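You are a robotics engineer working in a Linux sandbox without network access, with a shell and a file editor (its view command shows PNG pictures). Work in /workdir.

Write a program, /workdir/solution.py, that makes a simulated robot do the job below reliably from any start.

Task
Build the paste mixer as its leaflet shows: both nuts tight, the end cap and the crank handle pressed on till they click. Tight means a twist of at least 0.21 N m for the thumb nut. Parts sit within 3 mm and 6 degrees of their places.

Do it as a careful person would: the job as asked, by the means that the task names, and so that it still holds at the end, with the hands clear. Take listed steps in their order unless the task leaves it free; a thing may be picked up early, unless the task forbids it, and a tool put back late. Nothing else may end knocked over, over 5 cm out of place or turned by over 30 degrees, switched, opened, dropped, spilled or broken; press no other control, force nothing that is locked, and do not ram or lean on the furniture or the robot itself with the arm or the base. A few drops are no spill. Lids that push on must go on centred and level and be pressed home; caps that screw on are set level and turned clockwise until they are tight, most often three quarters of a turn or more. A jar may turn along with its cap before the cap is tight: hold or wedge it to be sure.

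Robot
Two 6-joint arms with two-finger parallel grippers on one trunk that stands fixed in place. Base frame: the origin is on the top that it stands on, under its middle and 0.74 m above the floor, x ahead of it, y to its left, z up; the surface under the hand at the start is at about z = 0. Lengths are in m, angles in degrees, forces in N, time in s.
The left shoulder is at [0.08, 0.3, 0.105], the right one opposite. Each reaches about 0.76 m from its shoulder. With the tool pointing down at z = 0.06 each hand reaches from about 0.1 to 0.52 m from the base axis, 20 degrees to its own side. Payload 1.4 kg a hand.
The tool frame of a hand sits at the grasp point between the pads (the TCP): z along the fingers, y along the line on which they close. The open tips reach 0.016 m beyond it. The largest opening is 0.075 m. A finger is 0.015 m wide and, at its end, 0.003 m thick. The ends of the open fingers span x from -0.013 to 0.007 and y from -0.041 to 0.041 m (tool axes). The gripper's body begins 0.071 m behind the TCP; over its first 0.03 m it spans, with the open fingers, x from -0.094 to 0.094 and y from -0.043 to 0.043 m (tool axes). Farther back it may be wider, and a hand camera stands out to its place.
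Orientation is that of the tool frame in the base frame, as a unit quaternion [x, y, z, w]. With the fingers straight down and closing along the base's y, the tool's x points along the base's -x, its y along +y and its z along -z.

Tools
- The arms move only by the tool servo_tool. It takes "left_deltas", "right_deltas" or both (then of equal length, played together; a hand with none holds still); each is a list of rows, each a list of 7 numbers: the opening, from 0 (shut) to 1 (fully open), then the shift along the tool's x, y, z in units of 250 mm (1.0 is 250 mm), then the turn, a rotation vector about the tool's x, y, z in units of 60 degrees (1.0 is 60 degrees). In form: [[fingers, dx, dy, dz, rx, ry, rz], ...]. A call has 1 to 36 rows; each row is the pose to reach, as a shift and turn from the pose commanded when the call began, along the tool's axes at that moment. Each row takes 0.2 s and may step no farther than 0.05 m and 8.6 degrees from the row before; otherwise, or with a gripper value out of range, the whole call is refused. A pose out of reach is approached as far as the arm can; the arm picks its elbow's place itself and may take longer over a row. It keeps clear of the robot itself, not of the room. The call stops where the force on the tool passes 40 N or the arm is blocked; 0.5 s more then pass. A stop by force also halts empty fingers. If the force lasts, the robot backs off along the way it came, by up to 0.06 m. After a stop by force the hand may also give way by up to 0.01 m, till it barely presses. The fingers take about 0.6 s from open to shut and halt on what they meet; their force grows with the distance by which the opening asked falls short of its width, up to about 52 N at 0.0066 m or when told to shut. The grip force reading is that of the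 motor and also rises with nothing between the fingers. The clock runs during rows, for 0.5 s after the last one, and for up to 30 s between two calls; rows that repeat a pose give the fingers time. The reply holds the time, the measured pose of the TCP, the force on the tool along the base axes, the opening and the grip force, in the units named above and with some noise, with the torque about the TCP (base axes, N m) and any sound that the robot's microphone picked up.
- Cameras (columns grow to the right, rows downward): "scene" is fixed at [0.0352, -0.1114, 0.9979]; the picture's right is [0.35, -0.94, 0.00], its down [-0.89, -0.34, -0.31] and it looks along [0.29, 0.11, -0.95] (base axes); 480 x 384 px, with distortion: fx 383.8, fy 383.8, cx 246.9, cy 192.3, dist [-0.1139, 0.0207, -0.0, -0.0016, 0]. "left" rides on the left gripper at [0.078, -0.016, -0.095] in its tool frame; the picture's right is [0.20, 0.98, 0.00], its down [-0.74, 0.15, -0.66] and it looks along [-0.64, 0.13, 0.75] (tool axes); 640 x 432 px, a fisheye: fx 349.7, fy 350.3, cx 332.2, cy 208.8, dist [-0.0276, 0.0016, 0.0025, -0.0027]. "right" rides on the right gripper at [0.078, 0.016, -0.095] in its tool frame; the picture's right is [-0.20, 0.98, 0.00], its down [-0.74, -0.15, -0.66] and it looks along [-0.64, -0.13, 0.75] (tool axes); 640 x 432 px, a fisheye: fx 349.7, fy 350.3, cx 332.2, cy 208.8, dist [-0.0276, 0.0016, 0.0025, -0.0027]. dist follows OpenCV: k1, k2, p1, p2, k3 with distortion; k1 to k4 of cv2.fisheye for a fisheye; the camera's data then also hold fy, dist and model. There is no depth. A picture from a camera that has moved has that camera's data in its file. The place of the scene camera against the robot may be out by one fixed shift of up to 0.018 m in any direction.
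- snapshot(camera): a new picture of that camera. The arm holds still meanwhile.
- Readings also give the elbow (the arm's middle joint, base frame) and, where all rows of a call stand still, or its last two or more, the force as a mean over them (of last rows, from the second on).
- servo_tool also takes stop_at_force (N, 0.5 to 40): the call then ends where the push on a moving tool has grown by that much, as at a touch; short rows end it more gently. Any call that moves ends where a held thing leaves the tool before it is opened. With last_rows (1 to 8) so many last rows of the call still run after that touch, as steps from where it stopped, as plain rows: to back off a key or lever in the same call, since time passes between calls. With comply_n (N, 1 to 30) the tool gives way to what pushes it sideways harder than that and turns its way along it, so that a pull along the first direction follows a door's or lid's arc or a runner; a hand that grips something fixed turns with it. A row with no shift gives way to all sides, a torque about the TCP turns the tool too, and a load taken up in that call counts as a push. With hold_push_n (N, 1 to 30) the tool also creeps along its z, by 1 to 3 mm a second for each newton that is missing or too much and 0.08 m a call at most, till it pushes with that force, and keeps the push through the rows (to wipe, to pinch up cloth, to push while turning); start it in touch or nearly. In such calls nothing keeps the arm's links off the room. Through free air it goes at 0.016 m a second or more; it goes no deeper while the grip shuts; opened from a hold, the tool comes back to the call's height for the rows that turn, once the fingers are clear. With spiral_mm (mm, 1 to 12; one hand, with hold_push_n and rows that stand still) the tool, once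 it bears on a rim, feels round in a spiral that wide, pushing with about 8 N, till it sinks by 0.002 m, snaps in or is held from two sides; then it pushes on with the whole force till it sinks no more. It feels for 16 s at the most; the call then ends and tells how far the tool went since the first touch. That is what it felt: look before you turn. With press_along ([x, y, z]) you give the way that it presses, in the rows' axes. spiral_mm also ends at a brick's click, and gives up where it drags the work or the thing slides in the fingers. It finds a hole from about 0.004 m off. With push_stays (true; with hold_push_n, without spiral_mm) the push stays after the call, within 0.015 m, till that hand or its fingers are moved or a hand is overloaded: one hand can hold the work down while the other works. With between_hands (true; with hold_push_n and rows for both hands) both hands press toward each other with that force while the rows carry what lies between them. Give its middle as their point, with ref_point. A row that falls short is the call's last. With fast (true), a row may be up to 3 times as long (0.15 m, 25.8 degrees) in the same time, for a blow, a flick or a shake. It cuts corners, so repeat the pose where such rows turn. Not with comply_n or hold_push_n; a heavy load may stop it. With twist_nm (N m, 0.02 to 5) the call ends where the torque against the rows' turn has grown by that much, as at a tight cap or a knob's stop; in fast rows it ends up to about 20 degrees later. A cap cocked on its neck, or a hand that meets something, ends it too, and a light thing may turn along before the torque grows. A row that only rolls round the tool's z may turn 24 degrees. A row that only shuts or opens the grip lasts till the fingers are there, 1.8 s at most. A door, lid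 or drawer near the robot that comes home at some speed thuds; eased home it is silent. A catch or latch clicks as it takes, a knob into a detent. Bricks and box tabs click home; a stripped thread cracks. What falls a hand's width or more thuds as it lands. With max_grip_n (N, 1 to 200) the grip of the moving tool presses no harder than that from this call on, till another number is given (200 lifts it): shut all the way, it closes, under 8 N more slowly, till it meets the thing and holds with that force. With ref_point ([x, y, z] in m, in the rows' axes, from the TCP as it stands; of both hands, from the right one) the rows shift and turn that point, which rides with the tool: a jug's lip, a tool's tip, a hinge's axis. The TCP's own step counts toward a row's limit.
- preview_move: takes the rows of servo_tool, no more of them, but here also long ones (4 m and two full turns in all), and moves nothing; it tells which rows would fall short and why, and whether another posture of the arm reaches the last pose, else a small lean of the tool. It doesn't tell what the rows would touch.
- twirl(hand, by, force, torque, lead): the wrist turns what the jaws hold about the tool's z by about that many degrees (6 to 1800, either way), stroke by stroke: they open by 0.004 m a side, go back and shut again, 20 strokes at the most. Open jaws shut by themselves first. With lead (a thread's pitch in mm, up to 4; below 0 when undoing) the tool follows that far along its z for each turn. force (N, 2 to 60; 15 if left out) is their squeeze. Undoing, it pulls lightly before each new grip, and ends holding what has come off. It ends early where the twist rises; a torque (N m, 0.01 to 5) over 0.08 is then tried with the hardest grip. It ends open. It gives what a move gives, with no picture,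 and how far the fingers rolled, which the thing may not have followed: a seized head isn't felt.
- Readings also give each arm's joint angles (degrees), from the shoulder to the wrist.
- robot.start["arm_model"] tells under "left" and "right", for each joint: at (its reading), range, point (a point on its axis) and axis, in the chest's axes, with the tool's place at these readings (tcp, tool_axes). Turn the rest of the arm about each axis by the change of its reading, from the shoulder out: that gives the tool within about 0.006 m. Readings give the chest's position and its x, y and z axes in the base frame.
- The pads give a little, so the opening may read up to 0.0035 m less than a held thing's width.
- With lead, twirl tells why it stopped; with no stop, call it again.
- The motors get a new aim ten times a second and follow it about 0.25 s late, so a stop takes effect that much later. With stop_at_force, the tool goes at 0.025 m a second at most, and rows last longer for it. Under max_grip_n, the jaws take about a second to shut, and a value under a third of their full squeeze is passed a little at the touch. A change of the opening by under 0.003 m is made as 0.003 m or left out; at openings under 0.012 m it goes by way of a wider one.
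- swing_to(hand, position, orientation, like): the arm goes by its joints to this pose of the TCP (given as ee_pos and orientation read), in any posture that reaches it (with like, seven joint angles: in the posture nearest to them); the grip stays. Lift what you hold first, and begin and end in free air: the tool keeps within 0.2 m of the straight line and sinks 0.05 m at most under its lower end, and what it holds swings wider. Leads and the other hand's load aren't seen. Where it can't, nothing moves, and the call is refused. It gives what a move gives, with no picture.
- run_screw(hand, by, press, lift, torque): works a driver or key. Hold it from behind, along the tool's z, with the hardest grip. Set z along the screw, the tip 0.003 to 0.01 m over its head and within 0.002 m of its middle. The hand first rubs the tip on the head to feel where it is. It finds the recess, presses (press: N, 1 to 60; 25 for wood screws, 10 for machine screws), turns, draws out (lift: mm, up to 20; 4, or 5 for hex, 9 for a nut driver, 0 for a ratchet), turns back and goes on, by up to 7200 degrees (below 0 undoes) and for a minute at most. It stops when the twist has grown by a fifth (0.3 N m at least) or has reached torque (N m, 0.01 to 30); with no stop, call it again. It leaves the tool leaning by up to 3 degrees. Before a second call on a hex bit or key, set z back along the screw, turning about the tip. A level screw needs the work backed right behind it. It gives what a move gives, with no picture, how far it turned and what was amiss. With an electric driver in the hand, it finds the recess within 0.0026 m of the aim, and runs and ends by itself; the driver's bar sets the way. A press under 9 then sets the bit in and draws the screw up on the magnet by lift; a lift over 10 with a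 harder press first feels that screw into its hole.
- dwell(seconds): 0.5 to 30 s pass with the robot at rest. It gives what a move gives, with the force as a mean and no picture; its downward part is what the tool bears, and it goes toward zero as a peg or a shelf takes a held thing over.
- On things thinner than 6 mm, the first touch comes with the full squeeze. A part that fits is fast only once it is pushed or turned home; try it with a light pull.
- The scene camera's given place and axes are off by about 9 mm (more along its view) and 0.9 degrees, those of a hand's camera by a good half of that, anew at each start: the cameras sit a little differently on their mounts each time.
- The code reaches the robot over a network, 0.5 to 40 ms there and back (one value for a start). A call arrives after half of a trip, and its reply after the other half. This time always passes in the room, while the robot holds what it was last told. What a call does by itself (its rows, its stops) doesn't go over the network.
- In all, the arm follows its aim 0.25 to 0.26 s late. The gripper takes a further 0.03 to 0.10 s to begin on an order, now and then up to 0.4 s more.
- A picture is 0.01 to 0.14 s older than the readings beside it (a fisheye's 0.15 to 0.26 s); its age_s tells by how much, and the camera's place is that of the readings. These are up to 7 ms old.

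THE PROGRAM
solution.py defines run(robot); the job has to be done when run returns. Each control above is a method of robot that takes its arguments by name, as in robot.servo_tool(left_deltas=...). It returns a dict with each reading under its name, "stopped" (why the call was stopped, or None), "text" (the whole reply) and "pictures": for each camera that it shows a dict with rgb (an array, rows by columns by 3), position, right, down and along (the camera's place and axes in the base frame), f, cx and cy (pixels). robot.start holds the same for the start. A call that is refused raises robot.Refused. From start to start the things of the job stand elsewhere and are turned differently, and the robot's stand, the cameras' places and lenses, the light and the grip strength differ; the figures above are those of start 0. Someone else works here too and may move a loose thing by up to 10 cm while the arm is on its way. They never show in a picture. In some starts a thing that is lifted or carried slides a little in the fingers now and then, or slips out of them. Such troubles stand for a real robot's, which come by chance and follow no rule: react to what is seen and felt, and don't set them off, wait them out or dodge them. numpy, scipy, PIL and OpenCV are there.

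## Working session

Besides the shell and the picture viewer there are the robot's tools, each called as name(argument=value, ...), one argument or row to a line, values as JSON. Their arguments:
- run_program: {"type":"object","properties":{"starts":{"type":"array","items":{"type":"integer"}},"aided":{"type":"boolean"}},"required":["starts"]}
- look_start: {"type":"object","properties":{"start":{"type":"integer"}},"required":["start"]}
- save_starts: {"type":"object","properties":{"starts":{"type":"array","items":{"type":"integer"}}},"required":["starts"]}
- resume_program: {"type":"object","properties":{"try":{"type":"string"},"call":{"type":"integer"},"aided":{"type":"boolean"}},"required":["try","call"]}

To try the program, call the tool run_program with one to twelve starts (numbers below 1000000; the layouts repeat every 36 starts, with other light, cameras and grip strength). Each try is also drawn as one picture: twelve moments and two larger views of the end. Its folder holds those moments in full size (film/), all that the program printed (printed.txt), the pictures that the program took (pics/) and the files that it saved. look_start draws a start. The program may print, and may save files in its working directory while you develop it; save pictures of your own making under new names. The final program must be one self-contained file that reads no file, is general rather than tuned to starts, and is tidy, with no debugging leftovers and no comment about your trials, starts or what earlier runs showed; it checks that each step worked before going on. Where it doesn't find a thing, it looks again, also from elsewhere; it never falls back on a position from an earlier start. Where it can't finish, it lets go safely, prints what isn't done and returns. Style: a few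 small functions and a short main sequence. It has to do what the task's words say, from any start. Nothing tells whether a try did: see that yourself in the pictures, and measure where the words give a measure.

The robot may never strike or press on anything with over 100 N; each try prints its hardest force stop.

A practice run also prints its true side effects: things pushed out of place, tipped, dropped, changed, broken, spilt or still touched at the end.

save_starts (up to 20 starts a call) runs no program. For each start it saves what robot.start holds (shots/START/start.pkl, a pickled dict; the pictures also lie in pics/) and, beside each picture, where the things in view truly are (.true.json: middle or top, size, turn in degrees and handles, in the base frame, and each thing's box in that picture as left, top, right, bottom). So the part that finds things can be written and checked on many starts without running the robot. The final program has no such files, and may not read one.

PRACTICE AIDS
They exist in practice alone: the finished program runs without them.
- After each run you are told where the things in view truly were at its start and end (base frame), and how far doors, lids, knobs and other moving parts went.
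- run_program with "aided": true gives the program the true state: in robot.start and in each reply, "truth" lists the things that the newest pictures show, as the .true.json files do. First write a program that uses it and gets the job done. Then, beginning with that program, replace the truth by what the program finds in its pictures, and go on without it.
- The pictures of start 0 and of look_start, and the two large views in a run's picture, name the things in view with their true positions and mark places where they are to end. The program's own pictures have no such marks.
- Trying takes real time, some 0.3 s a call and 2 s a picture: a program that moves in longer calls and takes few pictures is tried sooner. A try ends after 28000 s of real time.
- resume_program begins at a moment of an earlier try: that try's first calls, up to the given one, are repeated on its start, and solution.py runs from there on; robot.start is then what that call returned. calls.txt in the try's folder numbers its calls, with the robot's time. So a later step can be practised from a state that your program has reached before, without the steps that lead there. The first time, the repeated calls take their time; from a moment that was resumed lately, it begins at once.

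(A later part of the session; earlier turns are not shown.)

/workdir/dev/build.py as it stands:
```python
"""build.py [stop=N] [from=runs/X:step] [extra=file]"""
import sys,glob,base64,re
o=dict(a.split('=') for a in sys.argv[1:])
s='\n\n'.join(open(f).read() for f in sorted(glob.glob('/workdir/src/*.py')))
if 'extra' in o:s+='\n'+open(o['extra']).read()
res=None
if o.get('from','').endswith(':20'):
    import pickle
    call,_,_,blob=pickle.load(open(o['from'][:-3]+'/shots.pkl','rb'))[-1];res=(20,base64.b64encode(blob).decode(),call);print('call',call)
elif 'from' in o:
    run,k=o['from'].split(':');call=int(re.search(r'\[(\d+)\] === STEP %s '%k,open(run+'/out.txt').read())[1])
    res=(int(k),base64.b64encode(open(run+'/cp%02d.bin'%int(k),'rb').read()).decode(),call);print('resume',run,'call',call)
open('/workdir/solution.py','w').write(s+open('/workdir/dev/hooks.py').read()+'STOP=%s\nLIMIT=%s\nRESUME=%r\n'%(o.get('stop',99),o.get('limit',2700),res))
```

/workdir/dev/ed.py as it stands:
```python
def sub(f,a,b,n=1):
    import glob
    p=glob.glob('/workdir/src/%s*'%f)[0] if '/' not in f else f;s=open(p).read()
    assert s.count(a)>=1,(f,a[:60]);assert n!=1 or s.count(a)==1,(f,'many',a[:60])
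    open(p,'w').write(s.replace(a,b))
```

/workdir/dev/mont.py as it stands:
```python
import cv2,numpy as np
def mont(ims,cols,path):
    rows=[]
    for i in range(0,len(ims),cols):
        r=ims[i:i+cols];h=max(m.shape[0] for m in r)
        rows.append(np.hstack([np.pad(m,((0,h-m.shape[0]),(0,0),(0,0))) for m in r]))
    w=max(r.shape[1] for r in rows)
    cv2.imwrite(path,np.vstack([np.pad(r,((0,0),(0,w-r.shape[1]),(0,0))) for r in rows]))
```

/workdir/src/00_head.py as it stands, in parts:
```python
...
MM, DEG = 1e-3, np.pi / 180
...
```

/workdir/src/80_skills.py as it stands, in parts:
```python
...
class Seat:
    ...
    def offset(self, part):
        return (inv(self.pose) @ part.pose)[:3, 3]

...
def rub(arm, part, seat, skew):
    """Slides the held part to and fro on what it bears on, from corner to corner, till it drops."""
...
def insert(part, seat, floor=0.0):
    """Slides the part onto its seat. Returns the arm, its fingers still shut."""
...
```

```bash
cd /workdir && cat > /tmp/e.py <<'E'
import sys; sys.path.insert(0,'/workdir/dev')
from ed import sub
sub('80','{"beater": 3.2, "cover": 4}.get(part.name, 6)','{"small gear": 2.5, "beater": 3.2, "cover": 4}.get(part.name, 6)')
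sub('80','''            if not rub(arm, part, seat, skew):
                break
''','''            tooth_on_tooth = part.name == "small gear" and seat.offset(part)[2] < 10.5 * MM
            if tooth_on_tooth or not rub(arm, part, seat, skew):
                break
''')
E
python3 /tmp/e.py; python3 dev/build.py limit=5000 from=runs/059_start496:9 stop=10
```

```text
resume runs/059_start496 call 590
```

resume_program(
  try="059_start496",
  call=590,
  aided=true,
)

```text
start 496: the program ran to its end; ended at 896 s after 257 calls; force stops 0; side effects: none; picture: runs/060_start496/film.png
truly, at the start (base frame, m): mixer base middle [0.412, 0.113, 0.066], turned 89.0 degrees; mixer bowl middle [0.271, 0.351, 0.024], turned -84.0 degrees; gear deck middle [0.411, 0.382, 0.025], turned -88.0 degrees; gear cover middle [0.493, 0.385, 0.015], turned -88.0 degrees; long sleeve middle [0.261, 0.222, 0.028], turned 59.0 degrees; beater middle [0.287, -0.213, 0.013], turned 28.0 degrees; small gear middle [0.167, 0.126, 0.01], turned 165.0 degrees; long sleeve middle [0.287, 0.016, 0.028], turned -5.0 degrees; beater middle [0.397, -0.18, 0.013], turned 120.0 degrees; small gear middle [0.542, -0.133, 0.01], turned -124.0 degrees; bush middle [0.16, -0.108, 0.004], turned -171.0 degrees; drive gear middle [0.176, 0.033, 0.035], turned 80.0 degrees; crank arm middle [0.357, -0.098, 0.015], turned 60.0 degrees; thumb nut middle [0.304, 0.138, 0.007], turned -164.0 degrees; thumb nut middle [0.248, -0.066, 0.007], turned -57.0 degrees; crank handle middle [0.508, 0.038, 0.011], turned -89.0 degrees
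truly, at the end (base frame, m): mixer base middle [0.412, 0.113, 0.066], turned 89.0 degrees; mixer bowl middle [0.412, 0.113, 0.04], turned 155.0 degrees; gear deck middle [0.413, 0.113, 0.085], turned -91.0 degrees; gear cover middle [0.493, 0.385, 0.015], turned -88.0 degrees; long sleeve middle [0.414, 0.217, 0.044], turned -166.0 degrees; short sleeve middle [0.161, 0.401, 0.015], turned 52.0 degrees; beater middle [0.412, 0.096, 0.064], turned 133.0 degrees; small gear middle [0.413, 0.096, 0.096], turned -136.0 degrees; long sleeve middle [0.41, 0.009, 0.044], turned 25.0 degrees; short sleeve middle [0.07, 0.083, 0.015], turned 180.0 degrees; beater middle [0.413, 0.132, 0.064], turned -148.0 degrees; small gear middle [0.413, 0.133, 0.096], turned -58.0 degrees; drive gear middle [0.411, 0.052, 0.121], turned 89.0 degrees; crank arm middle [0.357, -0.098, 0.015], turned 60.0 degrees; thumb nut middle [0.304, 0.138, 0.007], turned -164.0 degrees; thumb nut middle [0.248, -0.066, 0.007], turned -57.0 degrees
Setback: the small gear was not where it had been seen
Setback: the small gear does not go down
```

```bash
cd /workdir; grep -v "heard', '')" runs/060_start496/out.txt | grep -v " rub \[.* 1[678]\.\|parent" | cut -c1-170
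```

```text
[590] === STEP 9 small gear t 0 real 0 cpu 1
[590] plan small gear right cost 1.5 2 tilt 35 aside 0
[591] BOWL [0. 0.] 155.0 [412. 113.] 89.0 0
[595] seen 0.00
[605] locate small gear 0.92 (array([ 543.4, -134. , -0. ]), False)
[605] SETBACK the small gear was not where it had been seen
[605] plan small gear right cost 2.9 2 tilt 43 aside 0
[609] seen 0.00
[609] square ['0.11', '0.14', '0.10'] CHANGED
[612] seen 0.00
[612] square ['0.13', '0.09', '0.05']
[618] gripped small gear width 18.5 off [-1.7 0.4 -1. ] | err [ 1.1 1.6 -1.1] tilt 0/0 dyaw -30
[621] held 0.15 [ 0. -0. 0. -0. 0. -0.] w 18.5 mixer 1.00 | err [ 0.3 2.2 -0.6] tilt 1/1 dyaw -30
[625] held 0.48 [-0. -0. -0. -0. -0. 0.] w 18.5 mixer 0.86 | err [ 0.1 1.7 -1.2] tilt 1/1 dyaw -30
[631] held 0.45 [-0. 0. 0. 0. 0. 0.] w 18.5 mixer 0.84 | err [-0.7 1.5 -1.4] tilt 0/1 dyaw -30
[633] lined up [ 0.5 0.1 21. ]
[635] sunk [ 3.4 0.5 16.4] skew [0. 0. 0.] [1.2, 1.6, 3.5] | err [-0.1 1.6 -1.8] tilt 1/1 dyaw -30
[636] rub [ 2.7 3.5 15.9 0.6 -0.7 0.3]
[637] rub [-1.3 -0.7 15.6 0.1 0.2 -0. ]
[639] rub [-0.8 3.1 15.8 0.5 0.3 0.5]
[640] rub [ 0.6 -0.5 15.6 0.2 -0. 0.1]
[648] held 0.47 [ 0. -0. -0. 0. 0. -0.] w 18.5 mixer 0.83 | err [ 0.1 1.2 -1.1] tilt 1/0 dyaw -31
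[652] sunk [ 1.4 -0.2 16. ] skew [ 0. 0. -5.] [-0.4, -1.4, 1.4] | err [-1.3 0.7 -1.2] tilt 1/1 dyaw -30
[653] rub [ 1.3 1.6 15.9 0.2 -0.6 -4.9]
[654] rub [-0.2 -2.4 15.9 -0.3 -0.3 -5.4]
[657] rub [ 0.4 0.3 15.7 -0.2 -0.2 -5.3]
[658] rub [-1.4 4.4 15.7 0.4 0.2 -4.6]
[660] rub [-0.6 4.1 15.6 0.3 -0. -4.9]
[665] held 0.46 [ 0. -0. 0. -0. 0. -0.] w 18.5 mixer 0.85 | err [-0.4 1.9 -1.4] tilt 0/0 dyaw -30
[670] sunk [ 2.6 0.5 16.6] skew [0. 0. 5.] [1.4, 1.9, 2.8] | err [ 0.3 1.6 -1.7] tilt 1/1 dyaw -30
[673] rub [-1.6 1. 15.9 0.4 0.4 5.3]
[683] held 0.56 [-0.5 -0.2 -1.2 0.1 -1.1 -0.5] w 18.5 mixer 0.85 | err [ 0.5 0.5 -0.4] tilt 1/0 dyaw -30
[689] sunk [ 3.9 -0.4 17.7] skew [ 0. 0. 29.] [4.7, 6.7, 3.0] | err [ 0.8 2.1 -0.5] tilt 1/1 dyaw -30
[702] held 0.57 [ 0.1 0.1 -0.1 0.1 0.5 0.1] w 18.5 mixer 0.77 | err [-0.5 0.1 -0.2] tilt 1/1 dyaw -30
[706] sunk [ 4.4 -0.4 17.4] skew [ 0. 0. 12.] [1.2, 2.4, 3.0] | err [-0.7 -0.6 -0.7] tilt 1/1 dyaw -30
[719] held 0.51 [ 0.1 -0.1 -0.2 0.1 -0.5 0.1] w 18.5 mixer 0.85 | err [-0.3 0.6 0.4] tilt 1/0 dyaw -30
[724] sunk [ 3.8 1.2 17.9] skew [ 0. 0. 21.] [1.7, 3.1, 3.5] | err [ 0.7 1.8 -0.2] tilt 1/1 dyaw -30
[737] held 0.61 [-0. 0. 0. 0. 0.1 0.1] w 18.5 mixer 0.74 | err [0.1 1. 0.2] tilt 1/1 dyaw -31
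[742] sunk [ 2.6 -0.8 17.3] skew [ 0. 0. 40.] [-2.8, -2.9, -0.8] | err [0.7 1.4 0.2] tilt 1/0 dyaw -30
[752] SETBACK the small gear does not go down
[774] locate small gear 0.98 (array([ 482.2, -324. , 0. ]), False)
[783] locate small gear 1.02 (array([ 481.9, -323.7, 0. ]), False)
[783] plan small gear right cost 2.4 2 tilt 42 aside 0
[787] seen 1.02
[787] square ['0.19', '0.22', '0.60'] CHANGED
[790] seen 1.07
[790] square ['0.62', '0.08', '0.27']
[795] gripped small gear width 18.5 off [ 0.2 0.4 -0.4] | err [ 0.8 0.4 -0.4] tilt 0/0 dyaw -0
[798] held 0.87 [ 0.2 -0.1 -0.2 -0.1 -0.5 -0.3] w 18.5 mixer 1.00 | err [0.7 1. 0.1] tilt 0/1 dyaw -0
[802] held 0.64 [ 0. 0.1 -0.1 0. 0.1 0. ] w 18.5 mixer 0.87 | err [-0.3 -0.3 -0.1] tilt 0/1 dyaw -0
[808] held 0.64 [-0. 0.1 -0. 0. -0. -0. ] w 18.5 mixer 0.91 | err [ 0. -0.7 0.7] tilt 0/1 dyaw 1
[810] lined up [ 0.3 -0.1 21.7]
[813] sunk [ 2.1 -3.2 9. ] skew [0. 0. 0.] [1.4, 1.3, 3.3] | err [-0. -0.5 -0. ] tilt 1/0 dyaw 1
[816] held 0.76 [ 0. 0. -0. -0.1 0.1 -0.1] w 18.5 mixer 0.66 | err [ 0.2 -0.2 -0. ] tilt 1/0 dyaw 1
[821] sunk [ 0.1 -1.8 9.3] skew [ 0. 0. -5.] [2.4, 2.2, 2.8] | err [ 0.4 -1.1 0.3] tilt 1/0 dyaw 0
[824] held 0.84 [-0. -0. 0.1 -0.1 0.1 0. ] w 18.5 mixer 0.72 | err [ 0.3 -0.4 0.6] tilt 0/1 dyaw 1
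[827] sunk [ 0.6 -1.9 9. ] skew [0. 0. 5.] [0.9, 1.6, 3.9] | err [ 0.7 -0.5 -0.1] tilt 0/0 dyaw 1
[830] held 0.79 [-0.1 0. 0.1 0. -0. 0. ] w 18.5 mixer 1.00 | err [ 0.4 -1.1 0.2] tilt 0/1 dyaw 0
[834] sunk [ 1.5 -3. 9.1] skew [ 0. 0. -29.] [1.4, 1.5, 2.4] | err [ 0.3 -0.7 0.1] tilt 1/0 dyaw 1
[837] held 0.69 [-0.1 0. 0.2 0.2 -0. 0. ] w 18.5 mixer 0.81 | err [-0.3 -0.4 0.5] tilt 0/0 dyaw 1
[843] sunk [-0.2 -1.4 -0. ] skew [ 0. 0. -12.] [-0.6, -1.2, 1.1] | err [-0.1 0.3 -0. ] tilt 1/1 dyaw 1
[847] square ['0.62', '0.08', '0.16']
[847] FITTED small gear 0.92 [ 0.1 -1.2 -0.1 -0.6 -0.4 -12.2] | err [-0.1 -0. -0.2] tilt 0/0 dyaw 0
[847] === STEP 10 short sleeve t 896 real 536 cpu 7
[847] END t 896 real 536 cpu 7
```

```bash
cd /workdir && python3 dev/final.py && cp solution.py bak/final_061.py && cp -r src bak/src_061 && wc solution.py && grep -n "DEV\|note(\|open(\|pickle" solution.py | head
```

```text
undefined set()
unused {None, '_'}
attrs never read set()
2120 lines; longest 129
[]
 2120 12784 98820 solution.py
```

run_program(
  starts=[497,498,499,500,501,502,503,504,505,506,507,508],
)

```text
start 497: the program ran to its end; ended at 1398 s after 1202 calls; force stops 0; side effects: none; picture: runs/061_start497/film.png
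truly, at the start (base frame, m): mixer base middle [0.355, 0.03, 0.066], turned -90.0 degrees; mixer bowl middle [0.229, 0.279, 0.024], turned -87.0 degrees; gear deck middle [0.406, 0.294, 0.025], turned -94.0 degrees; gear cover middle [0.487, 0.288, 0.015], turned -94.0 degrees; long sleeve middle [0.225, -0.092, 0.028], turned 136.0 degrees; short sleeve middle [0.474, 0.107, 0.015], turned -176.0 degrees; beater middle [0.455, -0.359, 0.013], turned -63.0 degrees; small gear middle [0.665, -0.126, 0.01], turned 49.0 degrees; long sleeve middle [0.191, 0.042, 0.028], turned -101.0 degrees; short sleeve middle [0.458, -0.04, 0.015], turned -34.0 degrees; beater middle [0.312, -0.394, 0.013], turned -13.0 degrees; small gear middle [0.297, -0.209, 0.01], turned -178.0 degrees; drive gear middle [0.324, -0.293, 0.035], turned -5.0 degrees; crank arm middle [0.381, -0.181, 0.015], turned 70.0 degrees; thumb nut middle [0.142, -0.056, 0.007], turned 177.0 degrees; crank handle middle [0.171, -0.327, 0.011], turned 167.0 degrees
truly, at the end (base frame, m): mixer base middle [0.355, 0.03, 0.066], turned -90.0 degrees; mixer bowl middle [0.355, 0.03, 0.04], turned 165.0 degrees; gear deck middle [0.355, 0.03, 0.085], turned -90.0 degrees; gear cover middle [0.354, 0.03, 0.11], turned -90.0 degrees; long sleeve middle [0.355, -0.074, 0.044], turned 136.0 degrees; long sleeve middle [0.355, 0.134, 0.044], turned -100.0 degrees; short sleeve middle [0.355, -0.074, 0.093], turned -4.0 degrees; bush middle [0.355, -0.031, 0.082], turned -139.0 degrees; drive gear middle [0.355, -0.032, 0.121], turned 0.0 degrees; crank arm middle [0.355, -0.055, 0.148], turned -90.0 degrees; thumb nut middle [0.355, -0.074, 0.12], turned 123.0 degrees; thumb nut middle [0.355, 0.134, 0.12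], turned 79.0 degrees; crank handle middle [0.355, -0.079, 0.156], turned -176.0 degrees; end cap middle [0.355, -0.034, 0.153], turned 5.0 degrees; column middle [0.265, -0.535, 0.024], turned -90.0 degrees; dome middle [0.365, -0.555, 0.029], turned -90.0 degrees
The paste mixer is built.

start 498: the program ran to its end; ended at 1298 s after 1106 calls; force stops 0; side effects: none; picture: runs/061_start498/film.png
truly, at the start (base frame, m): mixer base middle [0.36, 0.125, 0.066], turned -93.0 degrees; mixer bowl middle [0.196, 0.426, 0.024], turned -84.0 degrees; gear deck middle [0.384, 0.398, 0.025], turned -80.0 degrees; gear cover middle [0.464, 0.412, 0.015], turned -80.0 degrees; long sleeve middle [0.157, 0.174, 0.028], turned -156.0 degrees; short sleeve middle [0.49, -0.014, 0.015], turned 72.0 degrees; beater middle [0.223, -0.24, 0.013], turned 36.0 degrees; small gear middle [0.359, -0.162, 0.01], turned -66.0 degrees; long sleeve middle [0.123, 0.104, 0.028], turned 113.0 degrees; short sleeve middle [0.287, -0.058, 0.015], turned 8.0 degrees; beater middle [0.24, -0.139, 0.013], turned -124.0 degrees; small gear middle [0.373, -0.069, 0.01], turned -121.0 degrees; bush middle [0.489, -0.189, 0.004], turned -40.0 degrees; drive gear middle [0.11, 0.022, 0.035], turned 96.0 degrees; crank arm middle [0.501, 0.125, 0.015], turned 132.0 degrees; thumb nut middle [0.248, 0.214, 0.007], turned 156.0 degrees
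truly, at the end (base frame, m): mixer base middle [0.36, 0.126, 0.066], turned -93.0 degrees; mixer bowl middle [0.36, 0.125, 0.04], turned 123.0 degrees; gear deck middle [0.361, 0.126, 0.085], turned -93.0 degrees; gear cover middle [0.36, 0.126, 0.11], turned -93.0 degrees; beater middle [0.36, 0.108, 0.064], turned 132.0 degrees; long sleeve middle [0.356, 0.022, 0.044], turned 96.0 degrees; short sleeve middle [0.355, 0.022, 0.093], turned -10.0 degrees; beater middle [0.362, 0.145, 0.064], turned 117.0 degrees; small gear middle [0.36, 0.108, 0.095], turned -47.0 degrees; drive gear middle [0.358, 0.064, 0.121], turned 180.0 degrees; crank arm middle [0.357, 0.042, 0.148], turned -90.0 degrees; thumb nut middle [0.365, 0.229, 0.12], turned -170.0 degrees; thumb nut middle [0.356, 0.022, 0.12], turned -136.0 degrees; crank handle middle [0.357, 0.018, 0.156], turned -59.0 degrees; end cap middle [0.358, 0.063, 0.153], turned 27.0 degrees; column middle [0.265, -0.435, 0.024], turned -90.0 degrees
The paste mixer is built.

start 499: the program ran to its end; ended at 1204 s after 1085 calls; force stops 0; side effects: none; picture: runs/061_start499/film.png
truly, at the start (base frame, m): mixer base middle [0.355, 0.13, 0.066], turned -90.0 degrees; mixer bowl middle [0.21, 0.387, 0.024], turned -9.0 degrees; gear deck middle [0.397, 0.451, 0.025], turned -96.0 degrees; gear cover middle [0.479, 0.442, 0.015], turned -96.0 degrees; long sleeve middle [0.235, 0.173, 0.028], turned -136.0 degrees; short sleeve middle [0.119, -0.125, 0.015], turned -68.0 degrees; beater middle [0.475, 0.025, 0.013], turned -26.0 degrees; small gear middle [0.212, 0.028, 0.01], turned 90.0 degrees; long sleeve middle [0.506, 0.155, 0.028], turned 121.0 degrees; short sleeve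 middle [0.461, 0.172, 0.015], turned 118.0 degrees; beater middle [0.265, -0.142, 0.013], turned 80.0 degrees; small gear middle [0.358, -0.108, 0.01], turned 89.0 degrees; bush middle [0.465, -0.248, 0.004], turned 111.0 degrees; drive gear middle [0.134, 0.065, 0.035], turned 120.0 degrees; crank arm middle [0.303, -0.049, 0.015], turned 95.0 degrees; thumb nut middle [0.181, 0.153, 0.007], turned -175.0 degrees
truly, at the end (base frame, m): mixer base middle [0.355, 0.13, 0.066], turned -90.0 degrees; mixer bowl middle [0.355, 0.131, 0.04], turned -39.0 degrees; gear deck middle [0.355, 0.131, 0.085], turned -90.0 degrees; gear cover middle [0.355, 0.13, 0.11], turned -90.0 degrees; long sleeve middle [0.355, 0.234, 0.044], turned -1.0 degrees; short sleeve middle [0.355, 0.026, 0.093], turned -53.0 degrees; beater middle [0.356, 0.149, 0.064], turned 81.0 degrees; small gear middle [0.354, 0.113, 0.095], turned 137.0 degrees; small gear middle [0.355, 0.149, 0.095], turned 81.0 degrees; drive gear middle [0.355, 0.068, 0.121], turned 180.0 degrees; crank arm middle [0.356, 0.045, 0.148], turned -90.0 degrees; thumb nut middle [0.355, 0.026, 0.12], turned 131.0 degrees; thumb nut middle [0.355, 0.234, 0.12], turned -105.0 degrees; crank handle middle [0.356, 0.021, 0.156], turned -133.0 degrees; end cap middle [0.356, 0.066, 0.153], turned -128.0 degrees; column middle [0.265, -0.435, 0.024], turned -90.0 degrees
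The paste mixer is built.

start 500: the program ran to its end; ended at 1364 s after 1264 calls; force stops 0; side effects: none; picture: runs/061_start500/film.png
truly, at the start (base frame, m): mixer base middle [0.355, 0.53, 0.066], turned -90.0 degrees; mixer bowl middle [0.118, 0.684, 0.024], turned 11.0 degrees; gear deck middle [0.358, 0.828, 0.025], turned -97.0 degrees; gear cover middle [0.439, 0.819, 0.015], turned -97.0 degrees; long sleeve middle [0.503, 0.608, 0.028], turned 73.0 degrees; short sleeve middle [0.239, 0.57, 0.015], turned 101.0 degrees; beater middle [0.54, 0.198, 0.013], turned -66.0 degrees; small gear middle [0.482, 0.461, 0.01], turned -75.0 degrees; long sleeve middle [0.509, 0.555, 0.028], turned 40.0 degrees; short sleeve middle [0.219, 0.516, 0.015], turned -50.0 degrees; beater middle [0.391, 0.346, 0.013], turned -34.0 degrees; small gear middle [0.335, 0.215, 0.01], turned 48.0 degrees; drive gear middle [0.258, 0.192, 0.035], turned -97.0 degrees; thumb nut middle [0.286, 0.341, 0.007], turned 98.0 degrees; thumb nut middle [0.183, 0.23, 0.007], turned 50.0 degrees; crank handle middle [0.357, 0.062, 0.011], turned -37.0 degrees
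truly, at the end (base frame, m): mixer base middle [0.355, 0.53, 0.066], turned -90.0 degrees; mixer bowl middle [0.355, 0.53, 0.04], turned -19.0 degrees; gear deck middle [0.355, 0.53, 0.085], turned -90.0 degrees; gear cover middle [0.355, 0.53, 0.11], turned -90.0 degrees; drive gear middle [0.355, 0.468, 0.121], turned -89.0 degrees; crank arm middle [0.355, 0.446, 0.148], turned -89.0 degrees; thumb nut middle [0.355, 0.634, 0.12], turned 152.0 degrees; thumb nut middle [0.355, 0.426, 0.12], turned 43.0 degrees; crank handle middle [0.356, 0.422, 0.157], turned 180.0 degrees; end cap middle [0.355, 0.467, 0.153], turned -4.0 degrees; flask middle [0.26, -0.545, 0.028], turned -90.0 degrees; boiler middle [0.27, -0.14, 0.033], turned -90.0 degrees; cooler cup middle [0.35, -0.55, 0.028], turned -90.0 degrees; petal basket middle [0.375, -0.15, 0.025], turned -90.0 degrees; beater block middle [0.465, 0.295, 0.03], turned -90.0 degrees; cooling coil middle [0.445, -0.547, 0.064], turned -90.0 degrees
The paste mixer is built.

start 501: the program ran to its end; ended at 1248 s after 1094 calls; force stops 0; side effects: none; picture: runs/061_start501/film.png
truly, at the start (base frame, m): mixer base middle [0.41, 0.132, 0.066], turned 89.0 degrees; mixer bowl middle [0.202, 0.34, 0.024], turned -128.0 degrees; gear deck middle [0.382, 0.426, 0.025], turned -76.0 degrees; gear cover middle [0.462, 0.447, 0.015], turned -76.0 degrees; long sleeve middle [0.275, 0.085, 0.028], turned -44.0 degrees; beater middle [0.373, -0.28, 0.013], turned 95.0 degrees; long sleeve middle [0.215, 0.125, 0.028], turned -172.0 degrees; short sleeve middle [0.248, 0.19, 0.015], turned 137.0 degrees; beater middle [0.353, -0.027, 0.013], turned 44.0 degrees; small gear middle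 [0.284, 0.025, 0.01], turned 99.0 degrees; bush middle [0.393, -0.211, 0.004], turned -32.0 degrees; drive gear middle [0.29, -0.171, 0.035], turned 25.0 degrees; crank arm middle [0.231, 0.023, 0.015], turned 84.0 degrees; thumb nut middle [0.38, -0.1, 0.007], turned 4.0 degrees; thumb nut middle [0.206, -0.125, 0.007], turned 170.0 degrees; crank handle middle [0.142, -0.126, 0.011], turned -168.0 degrees
truly, at the end (base frame, m): mixer base middle [0.41, 0.132, 0.066], turned 89.0 degrees; mixer bowl middle [0.41, 0.132, 0.04], turned 96.0 degrees; gear deck middle [0.41, 0.132, 0.085], turned -91.0 degrees; gear cover middle [0.41, 0.131, 0.11], turned -91.0 degrees; short sleeve middle [0.407, 0.028, 0.093], turned 55.0 degrees; small gear middle [0.411, 0.15, 0.095], turned 118.0 degrees; long sleeve middle [0.408, 0.028, 0.044], turned -98.0 degrees; short sleeve middle [0.412, 0.236, 0.093], turned -179.0 degrees; small gear middle [0.41, 0.114, 0.095], turned 134.0 degrees; drive gear middle [0.409, 0.07, 0.121], turned 0.0 degrees; crank arm middle [0.409, 0.047, 0.148], turned -90.0 degrees; thumb nut middle [0.412, 0.236, 0.12], turned 23.0 degrees; thumb nut middle [0.407, 0.028, 0.12], turned 175.0 degrees; crank handle middle [0.409, 0.023, 0.156], turned -154.0 degrees; end cap middle [0.409, 0.068, 0.153], turned -154.0 degrees; column middle [0.265, -0.435, 0.024], turned -90.0 degrees
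The paste mixer is built.

start 502: the program ran to its end; ended at 1389 s after 1172 calls; force stops 0; side effects: none; picture: runs/061_start502/film.png
truly, at the start (base frame, m): mixer base middle [0.332, -0.068, 0.066], turned -91.0 degrees; mixer bowl middle [0.181, 0.155, 0.024], turned 119.0 degrees; gear deck middle [0.404, 0.218, 0.025], turned -90.0 degrees; gear cover middle [0.486, 0.218, 0.015], turned -90.0 degrees; long sleeve middle [0.293, 0.157, 0.028], turned 147.0 degrees; short sleeve middle [0.411, -0.227, 0.015], turned 40.0 degrees; beater middle [0.366, -0.438, 0.013], turned -21.0 degrees; small gear middle [0.544, -0.23, 0.01], turned -87.0 degrees; long sleeve middle [0.227, -0.169, 0.028], turned 16.0 degrees; short sleeve middle [0.492, 0.013, 0.015], turned -89.0 degrees; beater middle [0.376, -0.296, 0.013], turned 90.0 degrees; bush middle [0.214, -0.331, 0.004], turned 120.0 degrees; drive gear middle [0.277, -0.282, 0.035], turned -155.0 degrees; crank arm middle [0.46, 0.065, 0.015], turned 8.0 degrees; thumb nut middle [0.168, 0.03, 0.007], turned -77.0 degrees; thumb nut middle [0.113, -0.065, 0.007], turned -99.0 degrees
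truly, at the end (base frame, m): mixer base middle [0.332, -0.068, 0.066], turned -91.0 degrees; mixer bowl middle [0.331, -0.068, 0.04], turned 91.0 degrees; gear deck middle [0.332, -0.069, 0.085], turned -91.0 degrees; gear cover middle [0.331, -0.069, 0.11], turned -91.0 degrees; short sleeve middle [0.33, -0.172, 0.093], turned 69.0 degrees; beater middle [0.331, -0.086, 0.064], turned 74.0 degrees; small gear middle [0.331, -0.086, 0.095], turned -16.0 degrees; long sleeve middle [0.331, -0.172, 0.044], turned 45.0 degrees; beater middle [0.333, -0.05, 0.064], turned 29.0 degrees; small gear middle [0.333, -0.05, 0.095], turned 29.0 degrees; drive gear middle [0.331, -0.131, 0.121], turned -89.0 degrees; crank arm middle [0.331, -0.153, 0.148], turned -89.0 degrees; thumb nut middle [0.333, 0.036, 0.12], turned -67.0 degrees; thumb nut middle [0.33, -0.172, 0.12], turned -154.0 degrees; crank handle middle [0.331, -0.177, 0.156], turned -103.0 degrees; end cap middle [0.33, -0.132, 0.153], turned -6.0 degrees
Setback: stopped in row 4 (right hand): the held thing left the tool; the commanded pose is now the measured one
Setback: stopped in row 4 (left hand): the held thing left the tool; the commanded pose is now the measured one
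The paste mixer is built.

start 503: the program ran to its end; ended at 1203 s after 1083 calls; force stops 0; side effects: none; picture: runs/061_start503/film.png
truly, at the start (base frame, m): mixer base middle [0.365, -0.166, 0.066], turned -91.0 degrees; mixer bowl middle [0.283, 0.057, 0.024], turned -87.0 degrees; gear deck middle [0.392, 0.093, 0.025], turned -88.0 degrees; gear cover middle [0.474, 0.095, 0.015], turned -88.0 degrees; short sleeve middle [0.107, -0.063, 0.015], turned -142.0 degrees; beater middle [0.36, -0.353, 0.013], turned 51.0 degrees; small gear middle [0.274, -0.613, 0.01], turned 14.0 degrees; long sleeve middle [0.229, 0.168, 0.028], turned -147.0 degrees; beater middle [0.522, -0.543, 0.013], turned 19.0 degrees; small gear middle [0.251, -0.395, 0.01], turned 95.0 degrees; bush middle [0.516, -0.292, 0.004], turned -46.0 degrees; drive gear middle [0.371, -0.459, 0.035], turned -43.0 degrees; crank arm middle [0.513, -0.117, 0.015], turned -150.0 degrees; thumb nut middle [0.245, -0.28, 0.007], turned -19.0 degrees; thumb nut middle [0.13, -0.468, 0.007], turned 159.0 degrees; crank handle middle [0.191, -0.382, 0.011], turned -67.0 degrees
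truly, at the end (base frame, m): mixer base middle [0.365, -0.166, 0.066], turned -91.0 degrees; mixer bowl middle [0.365, -0.166, 0.04], turned -118.0 degrees; gear deck middle [0.365, -0.166, 0.085], turned -91.0 degrees; gear cover middle [0.364, -0.166, 0.11], turned -91.0 degrees; long sleeve middle [0.367, -0.062, 0.044], turned 98.0 degrees; short sleeve middle [0.363, -0.27, 0.093], turned 113.0 degrees; beater middle [0.366, -0.148, 0.064], turned 59.0 degrees; small gear middle [0.365, -0.148, 0.095], turned 150.0 degrees; long sleeve middle [0.363, -0.27, 0.044], turned 167.0 degrees; short sleeve middle [0.366, -0.062, 0.093], turned 122.0 degrees; beater middle [0.364, -0.184, 0.064], turned 72.0 degrees; small gear middle [0.364, -0.184, 0.095], turned -113.0 degrees; bush middle [0.364, -0.227, 0.082], turned -27.0 degrees; drive gear middle [0.364, -0.227, 0.12], turned 3.0 degrees; crank arm middle [0.364, -0.249, 0.148], turned -87.0 degrees; thumb nut middle [0.367, -0.062, 0.12], turned 48.0 degrees
The paste mixer is built.

start 504: the program ran to its end; ended at 1257 s after 1129 calls; force stops 0; side effects: none; picture: runs/061_start504/film.png
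truly, at the start (base frame, m): mixer base middle [0.335, 0.132, 0.066], turned -88.0 degrees; mixer bowl middle [0.278, 0.436, 0.024], turned 8.0 degrees; gear deck middle [0.406, 0.403, 0.025], turned -86.0 degrees; gear cover middle [0.487, 0.408, 0.015], turned -86.0 degrees; long sleeve middle [0.297, -0.124, 0.028], turned 178.0 degrees; short sleeve middle [0.183, 0.185, 0.015], turned 25.0 degrees; beater middle [0.38, -0.106, 0.013], turned -2.0 degrees; small gear middle [0.498, 0.086, 0.01], turned -151.0 degrees; long sleeve middle [0.438, 0.03, 0.028], turned 55.0 degrees; short sleeve middle [0.218, 0.043, 0.015], turned 65.0 degrees; beater middle [0.529, -0.167, 0.013], turned 48.0 degrees; small gear middle [0.166, -0.127, 0.01], turned -129.0 degrees; bush middle [0.295, -0.245, 0.004], turned -142.0 degrees; drive gear middle [0.201, -0.025, 0.035], turned -39.0 degrees; crank arm middle [0.16, -0.247, 0.015], turned -177.0 degrees; thumb nut middle [0.505, 0.193, 0.007], turned -31.0 degrees
truly, at the end (base frame, m): mixer base middle [0.335, 0.132, 0.066], turned -87.0 degrees; mixer bowl middle [0.334, 0.131, 0.04], turned -111.0 degrees; gear deck middle [0.335, 0.132, 0.085], turned -87.0 degrees; gear cover middle [0.335, 0.132, 0.11], turned -88.0 degrees; drive gear middle [0.338, 0.07, 0.12], turned 0.0 degrees; crank arm middle [0.338, 0.048, 0.148], turned -90.0 degrees; thumb nut middle [0.339, 0.028, 0.12], turned -65.0 degrees; thumb nut middle [0.33, 0.236, 0.12], turned -122.0 degrees; crank handle middle [0.338, 0.025, 0.157], turned -167.0 degrees; end cap middle [0.338, 0.07, 0.153], turned 69.0 degrees; column middle [0.265, -0.435, 0.024], turned -90.0 degrees; boiler middle [0.27, -0.54, 0.033], turned -90.0 degrees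; dome middle [0.365, -0.455, 0.029], turned -90.0 degrees; plate rest middle [0.446, 0.405, 0.006], turned -86.0 degrees; petal basket middle [0.375, -0.55, 0.025], turned -90.0 degrees; swan neck middle [0.465, -0.48, 0.058], turned -90.0 degrees
The paste mixer is built.

start 505: the program ran to its end; ended at 1319 s after 1178 calls; force stops 0; side effects: none; picture: runs/061_start505/film.png
truly, at the start (base frame, m): mixer base middle [0.408, -0.035, 0.066], turned -94.0 degrees; mixer bowl middle [0.15, 0.13, 0.024], turned 169.0 degrees; gear deck middle [0.349, 0.304, 0.013], turned 92.0 degrees; gear cover middle [0.49, 0.273, 0.015], turned -87.0 degrees; long sleeve middle [0.33, 0.16, 0.028], turned -4.0 degrees; short sleeve middle [0.35, -0.227, 0.015], turned -129.0 degrees; beater middle [0.344, -0.362, 0.013], turned -13.0 degrees; small gear middle [0.114, -0.105, 0.01], turned -144.0 degrees; long sleeve middle [0.146, -0.018, 0.028], turned 58.0 degrees; short sleeve middle [0.132, 0.031, 0.015], turned 174.0 degrees; beater middle [0.233, -0.097, 0.013], turned 53.0 degrees; small gear middle [0.195, -0.335, 0.01], turned -32.0 degrees; bush middle [0.238, -0.135, 0.004], turned -49.0 degrees; drive gear middle [0.609, -0.253, 0.035], turned -23.0 degrees; crank arm middle [0.29, -0.492, 0.015], turned 36.0 degrees; thumb nut middle [0.239, -0.234, 0.007], turned 72.0 degrees
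truly, at the end (base frame, m): mixer base middle [0.408, -0.035, 0.066], turned -94.0 degrees; mixer bowl middle [0.408, -0.034, 0.04], turned 135.0 degrees; gear deck middle [0.409, -0.035, 0.085], turned -95.0 degrees; gear cover middle [0.408, -0.035, 0.11], turned -94.0 degrees; long sleeve middle [0.417, 0.069, 0.044], turned 7.0 degrees; short sleeve middle [0.399, -0.139, 0.093], turned -59.0 degrees; beater middle [0.407, -0.053, 0.064], turned 69.0 degrees; small gear middle [0.407, -0.054, 0.095], turned -112.0 degrees; long sleeve middle [0.4, -0.138, 0.044], turned 23.0 degrees; short sleeve middle [0.416, 0.069, 0.093], turned -131.0 degrees; beater middle [0.41, -0.016, 0.064], turned 55.0 degrees; small gear middle [0.41, -0.016, 0.095], turned -125.0 degrees; drive gear middle [0.403, -0.097, 0.121], turned -3.0 degrees; crank arm middle [0.402, -0.119, 0.148], turned -93.0 degrees; thumb nut middle [0.4, -0.138, 0.12], turned 108.0 degrees; thumb nut middle [0.416, 0.069, 0.12], turned -90.0 degrees
Setback: the small gear cannot reach its place in this grip
The paste mixer is built.

start 506: the program ran to its end; ended at 1406 s after 1252 calls; force stops 0; side effects: none; picture: runs/061_start506/film.png
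truly, at the start (base frame, m): mixer base middle [0.305, 0.13, 0.066], turned -90.0 degrees; mixer bowl middle [0.183, 0.349, 0.024], turned -96.0 degrees; gear deck middle [0.339, 0.414, 0.025], turned -87.0 degrees; gear cover middle [0.421, 0.419, 0.015], turned -87.0 degrees; long sleeve middle [0.121, 0.129, 0.028], turned -154.0 degrees; short sleeve middle [0.221, 0.446, 0.015], turned -25.0 degrees; beater middle [0.43, 0.162, 0.013], turned 128.0 degrees; small gear middle [0.346, -0.179, 0.01], turned 94.0 degrees; long sleeve middle [0.405, 0.245, 0.028], turned -35.0 degrees; short sleeve middle [0.16, 0.177, 0.015], turned 91.0 degrees; beater middle [0.439, 0.006, 0.013], turned -170.0 degrees; small gear middle [0.376, -0.32, 0.01], turned 131.0 degrees; bush middle [0.538, -0.142, 0.004], turned 5.0 degrees; drive gear middle [0.225, -0.063, 0.035], turned -101.0 degrees; crank arm middle [0.116, -0.053, 0.015], turned -149.0 degrees; thumb nut middle [0.33, -0.122, 0.007], turned -102.0 degrees
truly, at the end (base frame, m): mixer base middle [0.305, 0.13, 0.066], turned -90.0 degrees; mixer bowl middle [0.304, 0.13, 0.04], turned -109.0 degrees; gear deck middle [0.306, 0.13, 0.085], turned -90.0 degrees; gear cover middle [0.305, 0.13, 0.11], turned -90.0 degrees; long sleeve middle [0.305, 0.026, 0.044], turned -170.0 degrees; short sleeve middle [0.305, 0.026, 0.093], turned -101.0 degrees; beater middle [0.305, 0.148, 0.064], turned 133.0 degrees; small gear middle [0.306, 0.111, 0.095], turned -168.0 degrees; short sleeve middle [0.305, 0.234, 0.093], turned -164.0 degrees; small gear middle [0.305, 0.148, 0.095], turned 130.0 degrees; drive gear middle [0.305, 0.068, 0.121], turned -90.0 degrees; crank arm middle [0.305, 0.046, 0.148], turned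 -90.0 degrees; thumb nut middle [0.305, 0.026, 0.12], turned -109.0 degrees; thumb nut middle [0.305, 0.234, 0.12], turned 11.0 degrees; crank handle middle [0.305, 0.022, 0.157], turned 133.0 degrees; end cap middle [0.305, 0.067, 0.153], turned -86.0 degrees
Setback: the small gear was not where it had been seen
Setback: the small gear cannot reach its place in this grip
Setback: the small gear cannot reach its place in this grip
Setback: the small gear cannot reach its place in this grip
The paste mixer is built.

start 507: the program ran to its end; ended at 1417 s after 1240 calls; force stops 0; side effects: none; picture: runs/061_start507/film.png
truly, at the start (base frame, m): mixer base middle [0.355, -0.02, 0.066], turned -90.0 degrees; mixer bowl middle [0.215, 0.219, 0.024], turned 142.0 degrees; gear deck middle [0.376, 0.323, 0.025], turned 90.0 degrees; gear cover middle [0.477, 0.25, 0.015], turned -90.0 degrees; long sleeve middle [0.546, 0.292, 0.028], turned 55.0 degrees; short sleeve middle [0.37, -0.215, 0.015], turned 132.0 degrees; beater middle [0.499, 0.077, 0.013], turned -163.0 degrees; small gear middle [0.482, 0.009, 0.01], turned -174.0 degrees; long sleeve middle [0.341, 0.153, 0.028], turned -86.0 degrees; short sleeve middle [0.225, -0.071, 0.015], turned 43.0 degrees; beater middle [0.156, -0.063, 0.013], turned -120.0 degrees; small gear middle [0.446, -0.382, 0.01], turned -111.0 degrees; bush middle [0.414, -0.316, 0.004], turned 102.0 degrees; crank arm middle [0.49, -0.135, 0.015], turned 15.0 degrees; thumb nut middle [0.197, 0.061, 0.007], turned -19.0 degrees; thumb nut middle [0.301, -0.269, 0.007], turned -51.0 degrees
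truly, at the end (base frame, m): mixer base middle [0.355, -0.02, 0.066], turned -90.0 degrees; mixer bowl middle [0.354, -0.019, 0.04], turned 100.0 degrees; gear deck middle [0.354, -0.02, 0.085], turned -90.0 degrees; gear cover middle [0.355, -0.019, 0.11], turned -90.0 degrees; long sleeve middle [0.355, -0.125, 0.044], turned -4.0 degrees; short sleeve middle [0.355, -0.124, 0.093], turned -169.0 degrees; beater middle [0.354, -0.001, 0.064], turned 119.0 degrees; small gear middle [0.354, -0.038, 0.095], turned -138.0 degrees; long sleeve middle [0.356, 0.084, 0.044], turned -85.0 degrees; short sleeve middle [0.355, 0.084, 0.093], turned 89.0 degrees; beater middle [0.355, -0.038, 0.064], turned 45.0 degrees; small gear middle [0.354, -0.001, 0.095], turned -61.0 degrees; bush middle [0.354, -0.08, 0.082], turned 102.0 degrees; drive gear middle [0.355, -0.081, 0.121], turned 2.0 degrees; crank arm middle [0.356, -0.104, 0.148], turned -89.0 degrees; thumb nut middle [0.355, 0.084, 0.12], turned -42.0 degrees
Setback: the small gear was not where it had been seen
The paste mixer is built.

start 508: the program ran to its end; ended at 1224 s after 1043 calls; force stops 0; side effects: none; picture: runs/061_start508/film.png
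truly, at the start (base frame, m): mixer base middle [0.341, -0.104, 0.066], turned -81.0 degrees; mixer bowl middle [0.158, 0.164, 0.024], turned -122.0 degrees; gear deck middle [0.383, 0.21, 0.025], turned -78.0 degrees; gear cover middle [0.463, 0.227, 0.015], turned -78.0 degrees; long sleeve middle [0.096, -0.047, 0.028], turned 106.0 degrees; beater middle [0.472, 0.019, 0.013], turned 32.0 degrees; small gear middle [0.255, -0.418, 0.01], turned 133.0 degrees; long sleeve middle [0.164, 0.036, 0.028], turned 55.0 degrees; short sleeve middle [0.38, -0.332, 0.015], turned 103.0 degrees; beater middle [0.493, -0.453, 0.013], turned -144.0 degrees; bush middle [0.503, -0.14, 0.004], turned -8.0 degrees; drive gear middle [0.293, -0.321, 0.035], turned 10.0 degrees; crank arm middle [0.215, -0.176, 0.015], turned 114.0 degrees; thumb nut middle [0.214, -0.333, 0.007], turned -33.0 degrees; thumb nut middle [0.476, -0.192, 0.007], turned 107.0 degrees; crank handle middle [0.5, -0.066, 0.011], turned -150.0 degrees
truly, at the end (base frame, m): mixer base middle [0.34, -0.104, 0.066], turned -81.0 degrees; mixer bowl middle [0.34, -0.104, 0.04], turned -158.0 degrees; gear deck middle [0.34, -0.104, 0.085], turned -81.0 degrees; gear cover middle [0.34, -0.105, 0.11], turned -81.0 degrees; long sleeve middle [0.357, -0.207, 0.044], turned -52.0 degrees; short sleeve middle [0.324, -0.002, 0.093], turned -97.0 degrees; beater middle [0.337, -0.086, 0.064], turned 71.0 degrees; small gear middle [0.337, -0.086, 0.095], turned 160.0 degrees; long sleeve middle [0.324, -0.002, 0.044], turned 79.0 degrees; short sleeve middle [0.357, -0.207, 0.093], turned 53.0 degrees; beater middle [0.344, -0.122, 0.064], turned 54.0 degrees; small gear middle [0.344, -0.123, 0.095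], turned 144.0 degrees; drive gear middle [0.35, -0.166, 0.121], turned 10.0 degrees; crank arm middle [0.354, -0.188, 0.148], turned -80.0 degrees; thumb nut middle [0.357, -0.207, 0.12], turned 163.0 degrees; thumb nut middle [0.324, -0.001, 0.12], turned 78.0 degrees
Setback: the short sleeve was not where it had been seen
The paste mixer is built.
```

```bash
cd /workdir && cmp solution.py bak/final_061.py && cat dev/lastpics.py && python3 dev/lastpics.py 061 -2
```

```text
import sys,glob,os,cv2,numpy as np
sys.path.insert(0,'/workdir/dev')
from mont import mont
ims=[]
for d in sorted(glob.glob('/workdir/runs/%s_*'%sys.argv[1])):
    fs=sorted((f for f in glob.glob(d+'/pics/*.png') if 'scene' not in f),key=lambda f:int(os.path.basename(f).split('_')[0]))
    f=fs[int(sys.argv[2])]
    im=np.ascontiguousarray(cv2.imread(f)[::-1,::-1][60:420,130:500]); cv2.putText(im,d[-3:],(3,20),0,.7,(0,255,255),2); ims.append(im)
mont(ims,4,'/workdir/view/m.png')
```

View /workdir/view/m.png

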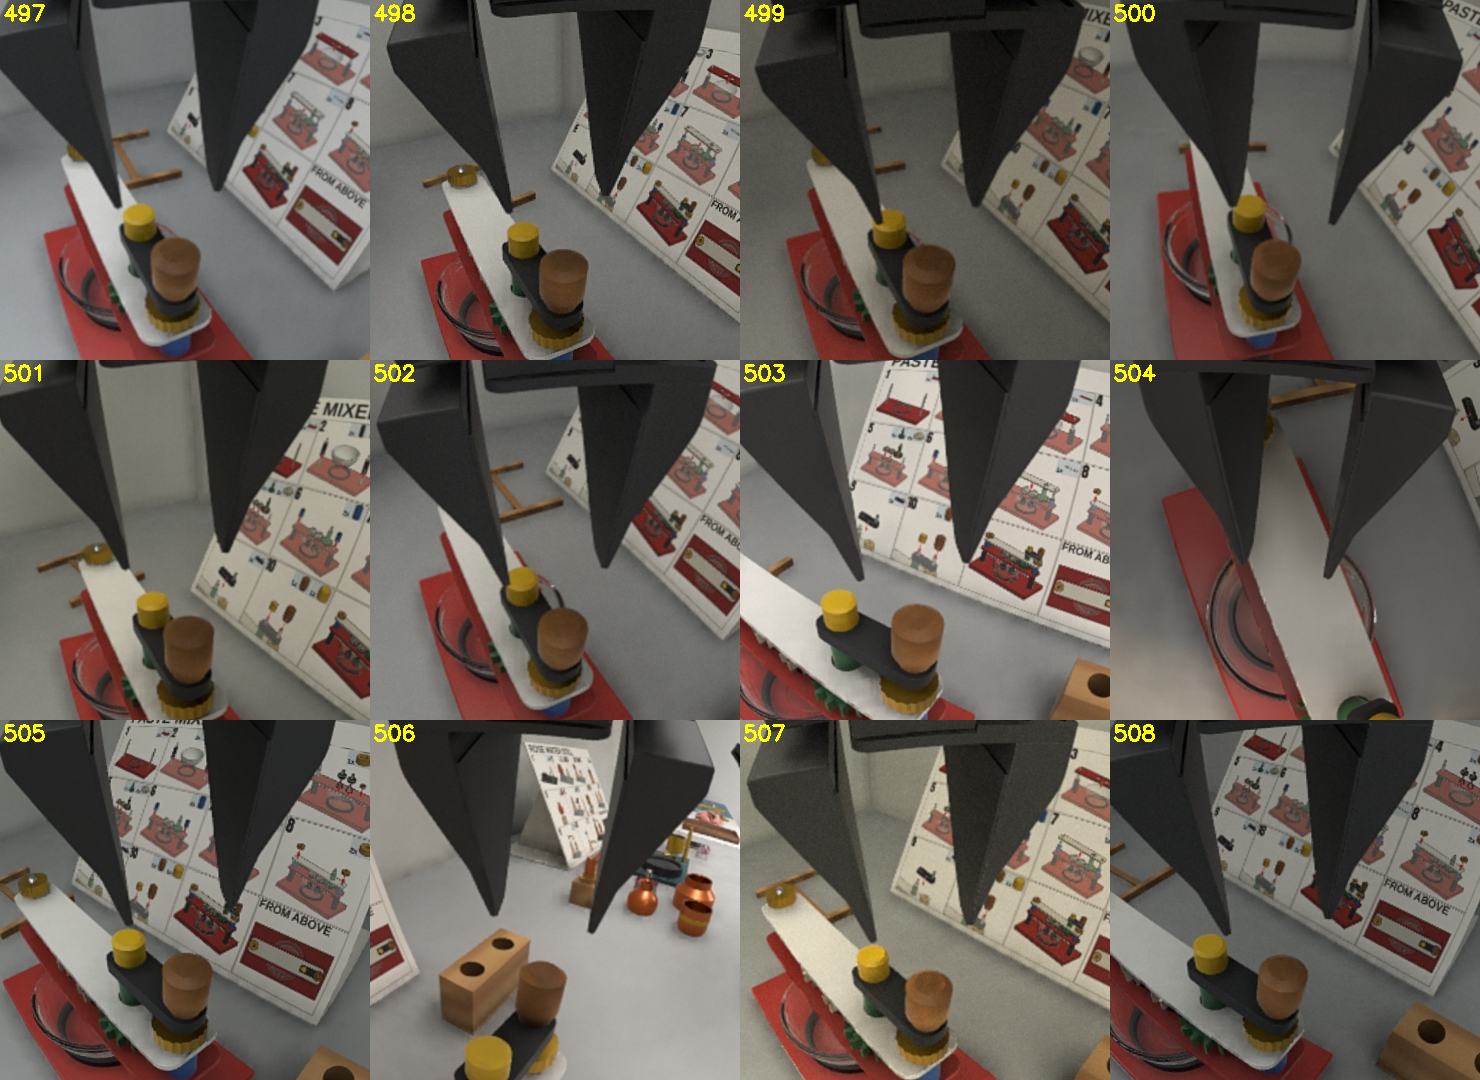

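```bash
cd /workdir && grep -n "#" solution.py | cut -c1-140; grep -n -i "trial\|earlier run\|start [0-9]\|truth\|debug" solution.py; sed -n 1,30p solution.py; head -5 runs/061_start502/calls.txt | cut -c1-200; grep -n "left the tool" runs/061_start502/calls.txt | cut -c1-220; ls runs/061_start502/pics | head -8; cat dev/pp.py
```

```text
22:# ---------------------------------------------------------------- poses
82:# ---------------------------------------------------------------- arm kinematics, from the arm's first joint
147:# ---------------------------------------------------------------- shapes, in mm
257:# ---------------------------------------------------------------- the kit and the hand, in mm
334:# ---------------------------------------------------------------- what is believed about the scene
526:# ---------------------------------------------------------------- seeing
725:# ---------------------------------------------------------------- finding things
951:# ---------------------------------------------------------------- moving
1166:# ---------------------------------------------------------------- choosing grips
1366:# ---------------------------------------------------------------- looking
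1569:# ---------------------------------------------------------------- handling
2020:# ---------------------------------------------------------------- the job
862:def trial(body, T, views):
888:            score, T = trial(body, guess, views)
889:            others = [trial(body, U, views) for U in lookalikes(body, T if score > 0.3 else guess)[1:] if score > 0.3 or lies(T)]
"""Builds the paste mixer as its leaflet shows.

The hand cameras match outlines of the parts to their pictures. One Kalman filter keeps the poses of all parts
and the errors of both arms. Each part is found, gripped, lined up by sight, eased home by feel and checked.
"""
import cv2
import numpy as np
from numpy.lib.stride_tricks import sliding_window_view
from numpy.linalg import inv, norm
from scipy.ndimage import gaussian_filter1d
from scipy.spatial.transform import Rotation

MM, DEG = 1e-3, np.pi / 180
UP = np.array([0.0, 0.0, 1.0])
RANDOM = np.random.default_rng(0)


class Setback(Exception):
    """A step did not work out and has to be tried afresh."""


# ---------------------------------------------------------------- poses

def turn(axis, angle):
    """Rotation matrices about the x, y or z axis (0, 1, 2)."""
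    out = np.zeros(np.shape(angle) + (3, 3))
    i, j = (axis + 1) % 3, (axis + 2) % 3
    out[..., axis, axis] = 1
    out[..., i, i] = out[..., j, j] = np.cos(angle)
    out[..., j, i], out[..., i, j] = np.sin(angle), -np.sin(angle)
1 3.0 s servo_tool
2 3.7 s servo_tool
3 4.7 s dwell
4 4.8 s snapshot
5 5.8 s servo_tool
000_left.json
000_left.png
000_right.json
000_right.png
000_scene.json
000_scene.png
004_left.json
004_left.png
"""pp.py RUN cols size call... : plain pictures (no logs needed)"""
import sys,glob,cv2,numpy as np;sys.path.insert(0,'/workdir/dev')
from mont import mont
size=int(sys.argv[3]);ims=[]
for c in sys.argv[4:]:
    f=glob.glob('/workdir/runs/%s/pics/%03d_*.png'%(sys.argv[1],int(c)))[0]
    im=np.uint8(255*np.clip(cv2.imread(f)/200,0,1)**.7)[::-1,::-1][130:,110:530]
    im=np.ascontiguousarray(cv2.resize(im,(size*420//302,size),interpolation=cv2.INTER_AREA));cv2.putText(im,c,(3,size-6),0,.5,(0,255,255),1);ims.append(im)
mont(ims,int(sys.argv[2]),'/workdir/view/m.png')
```

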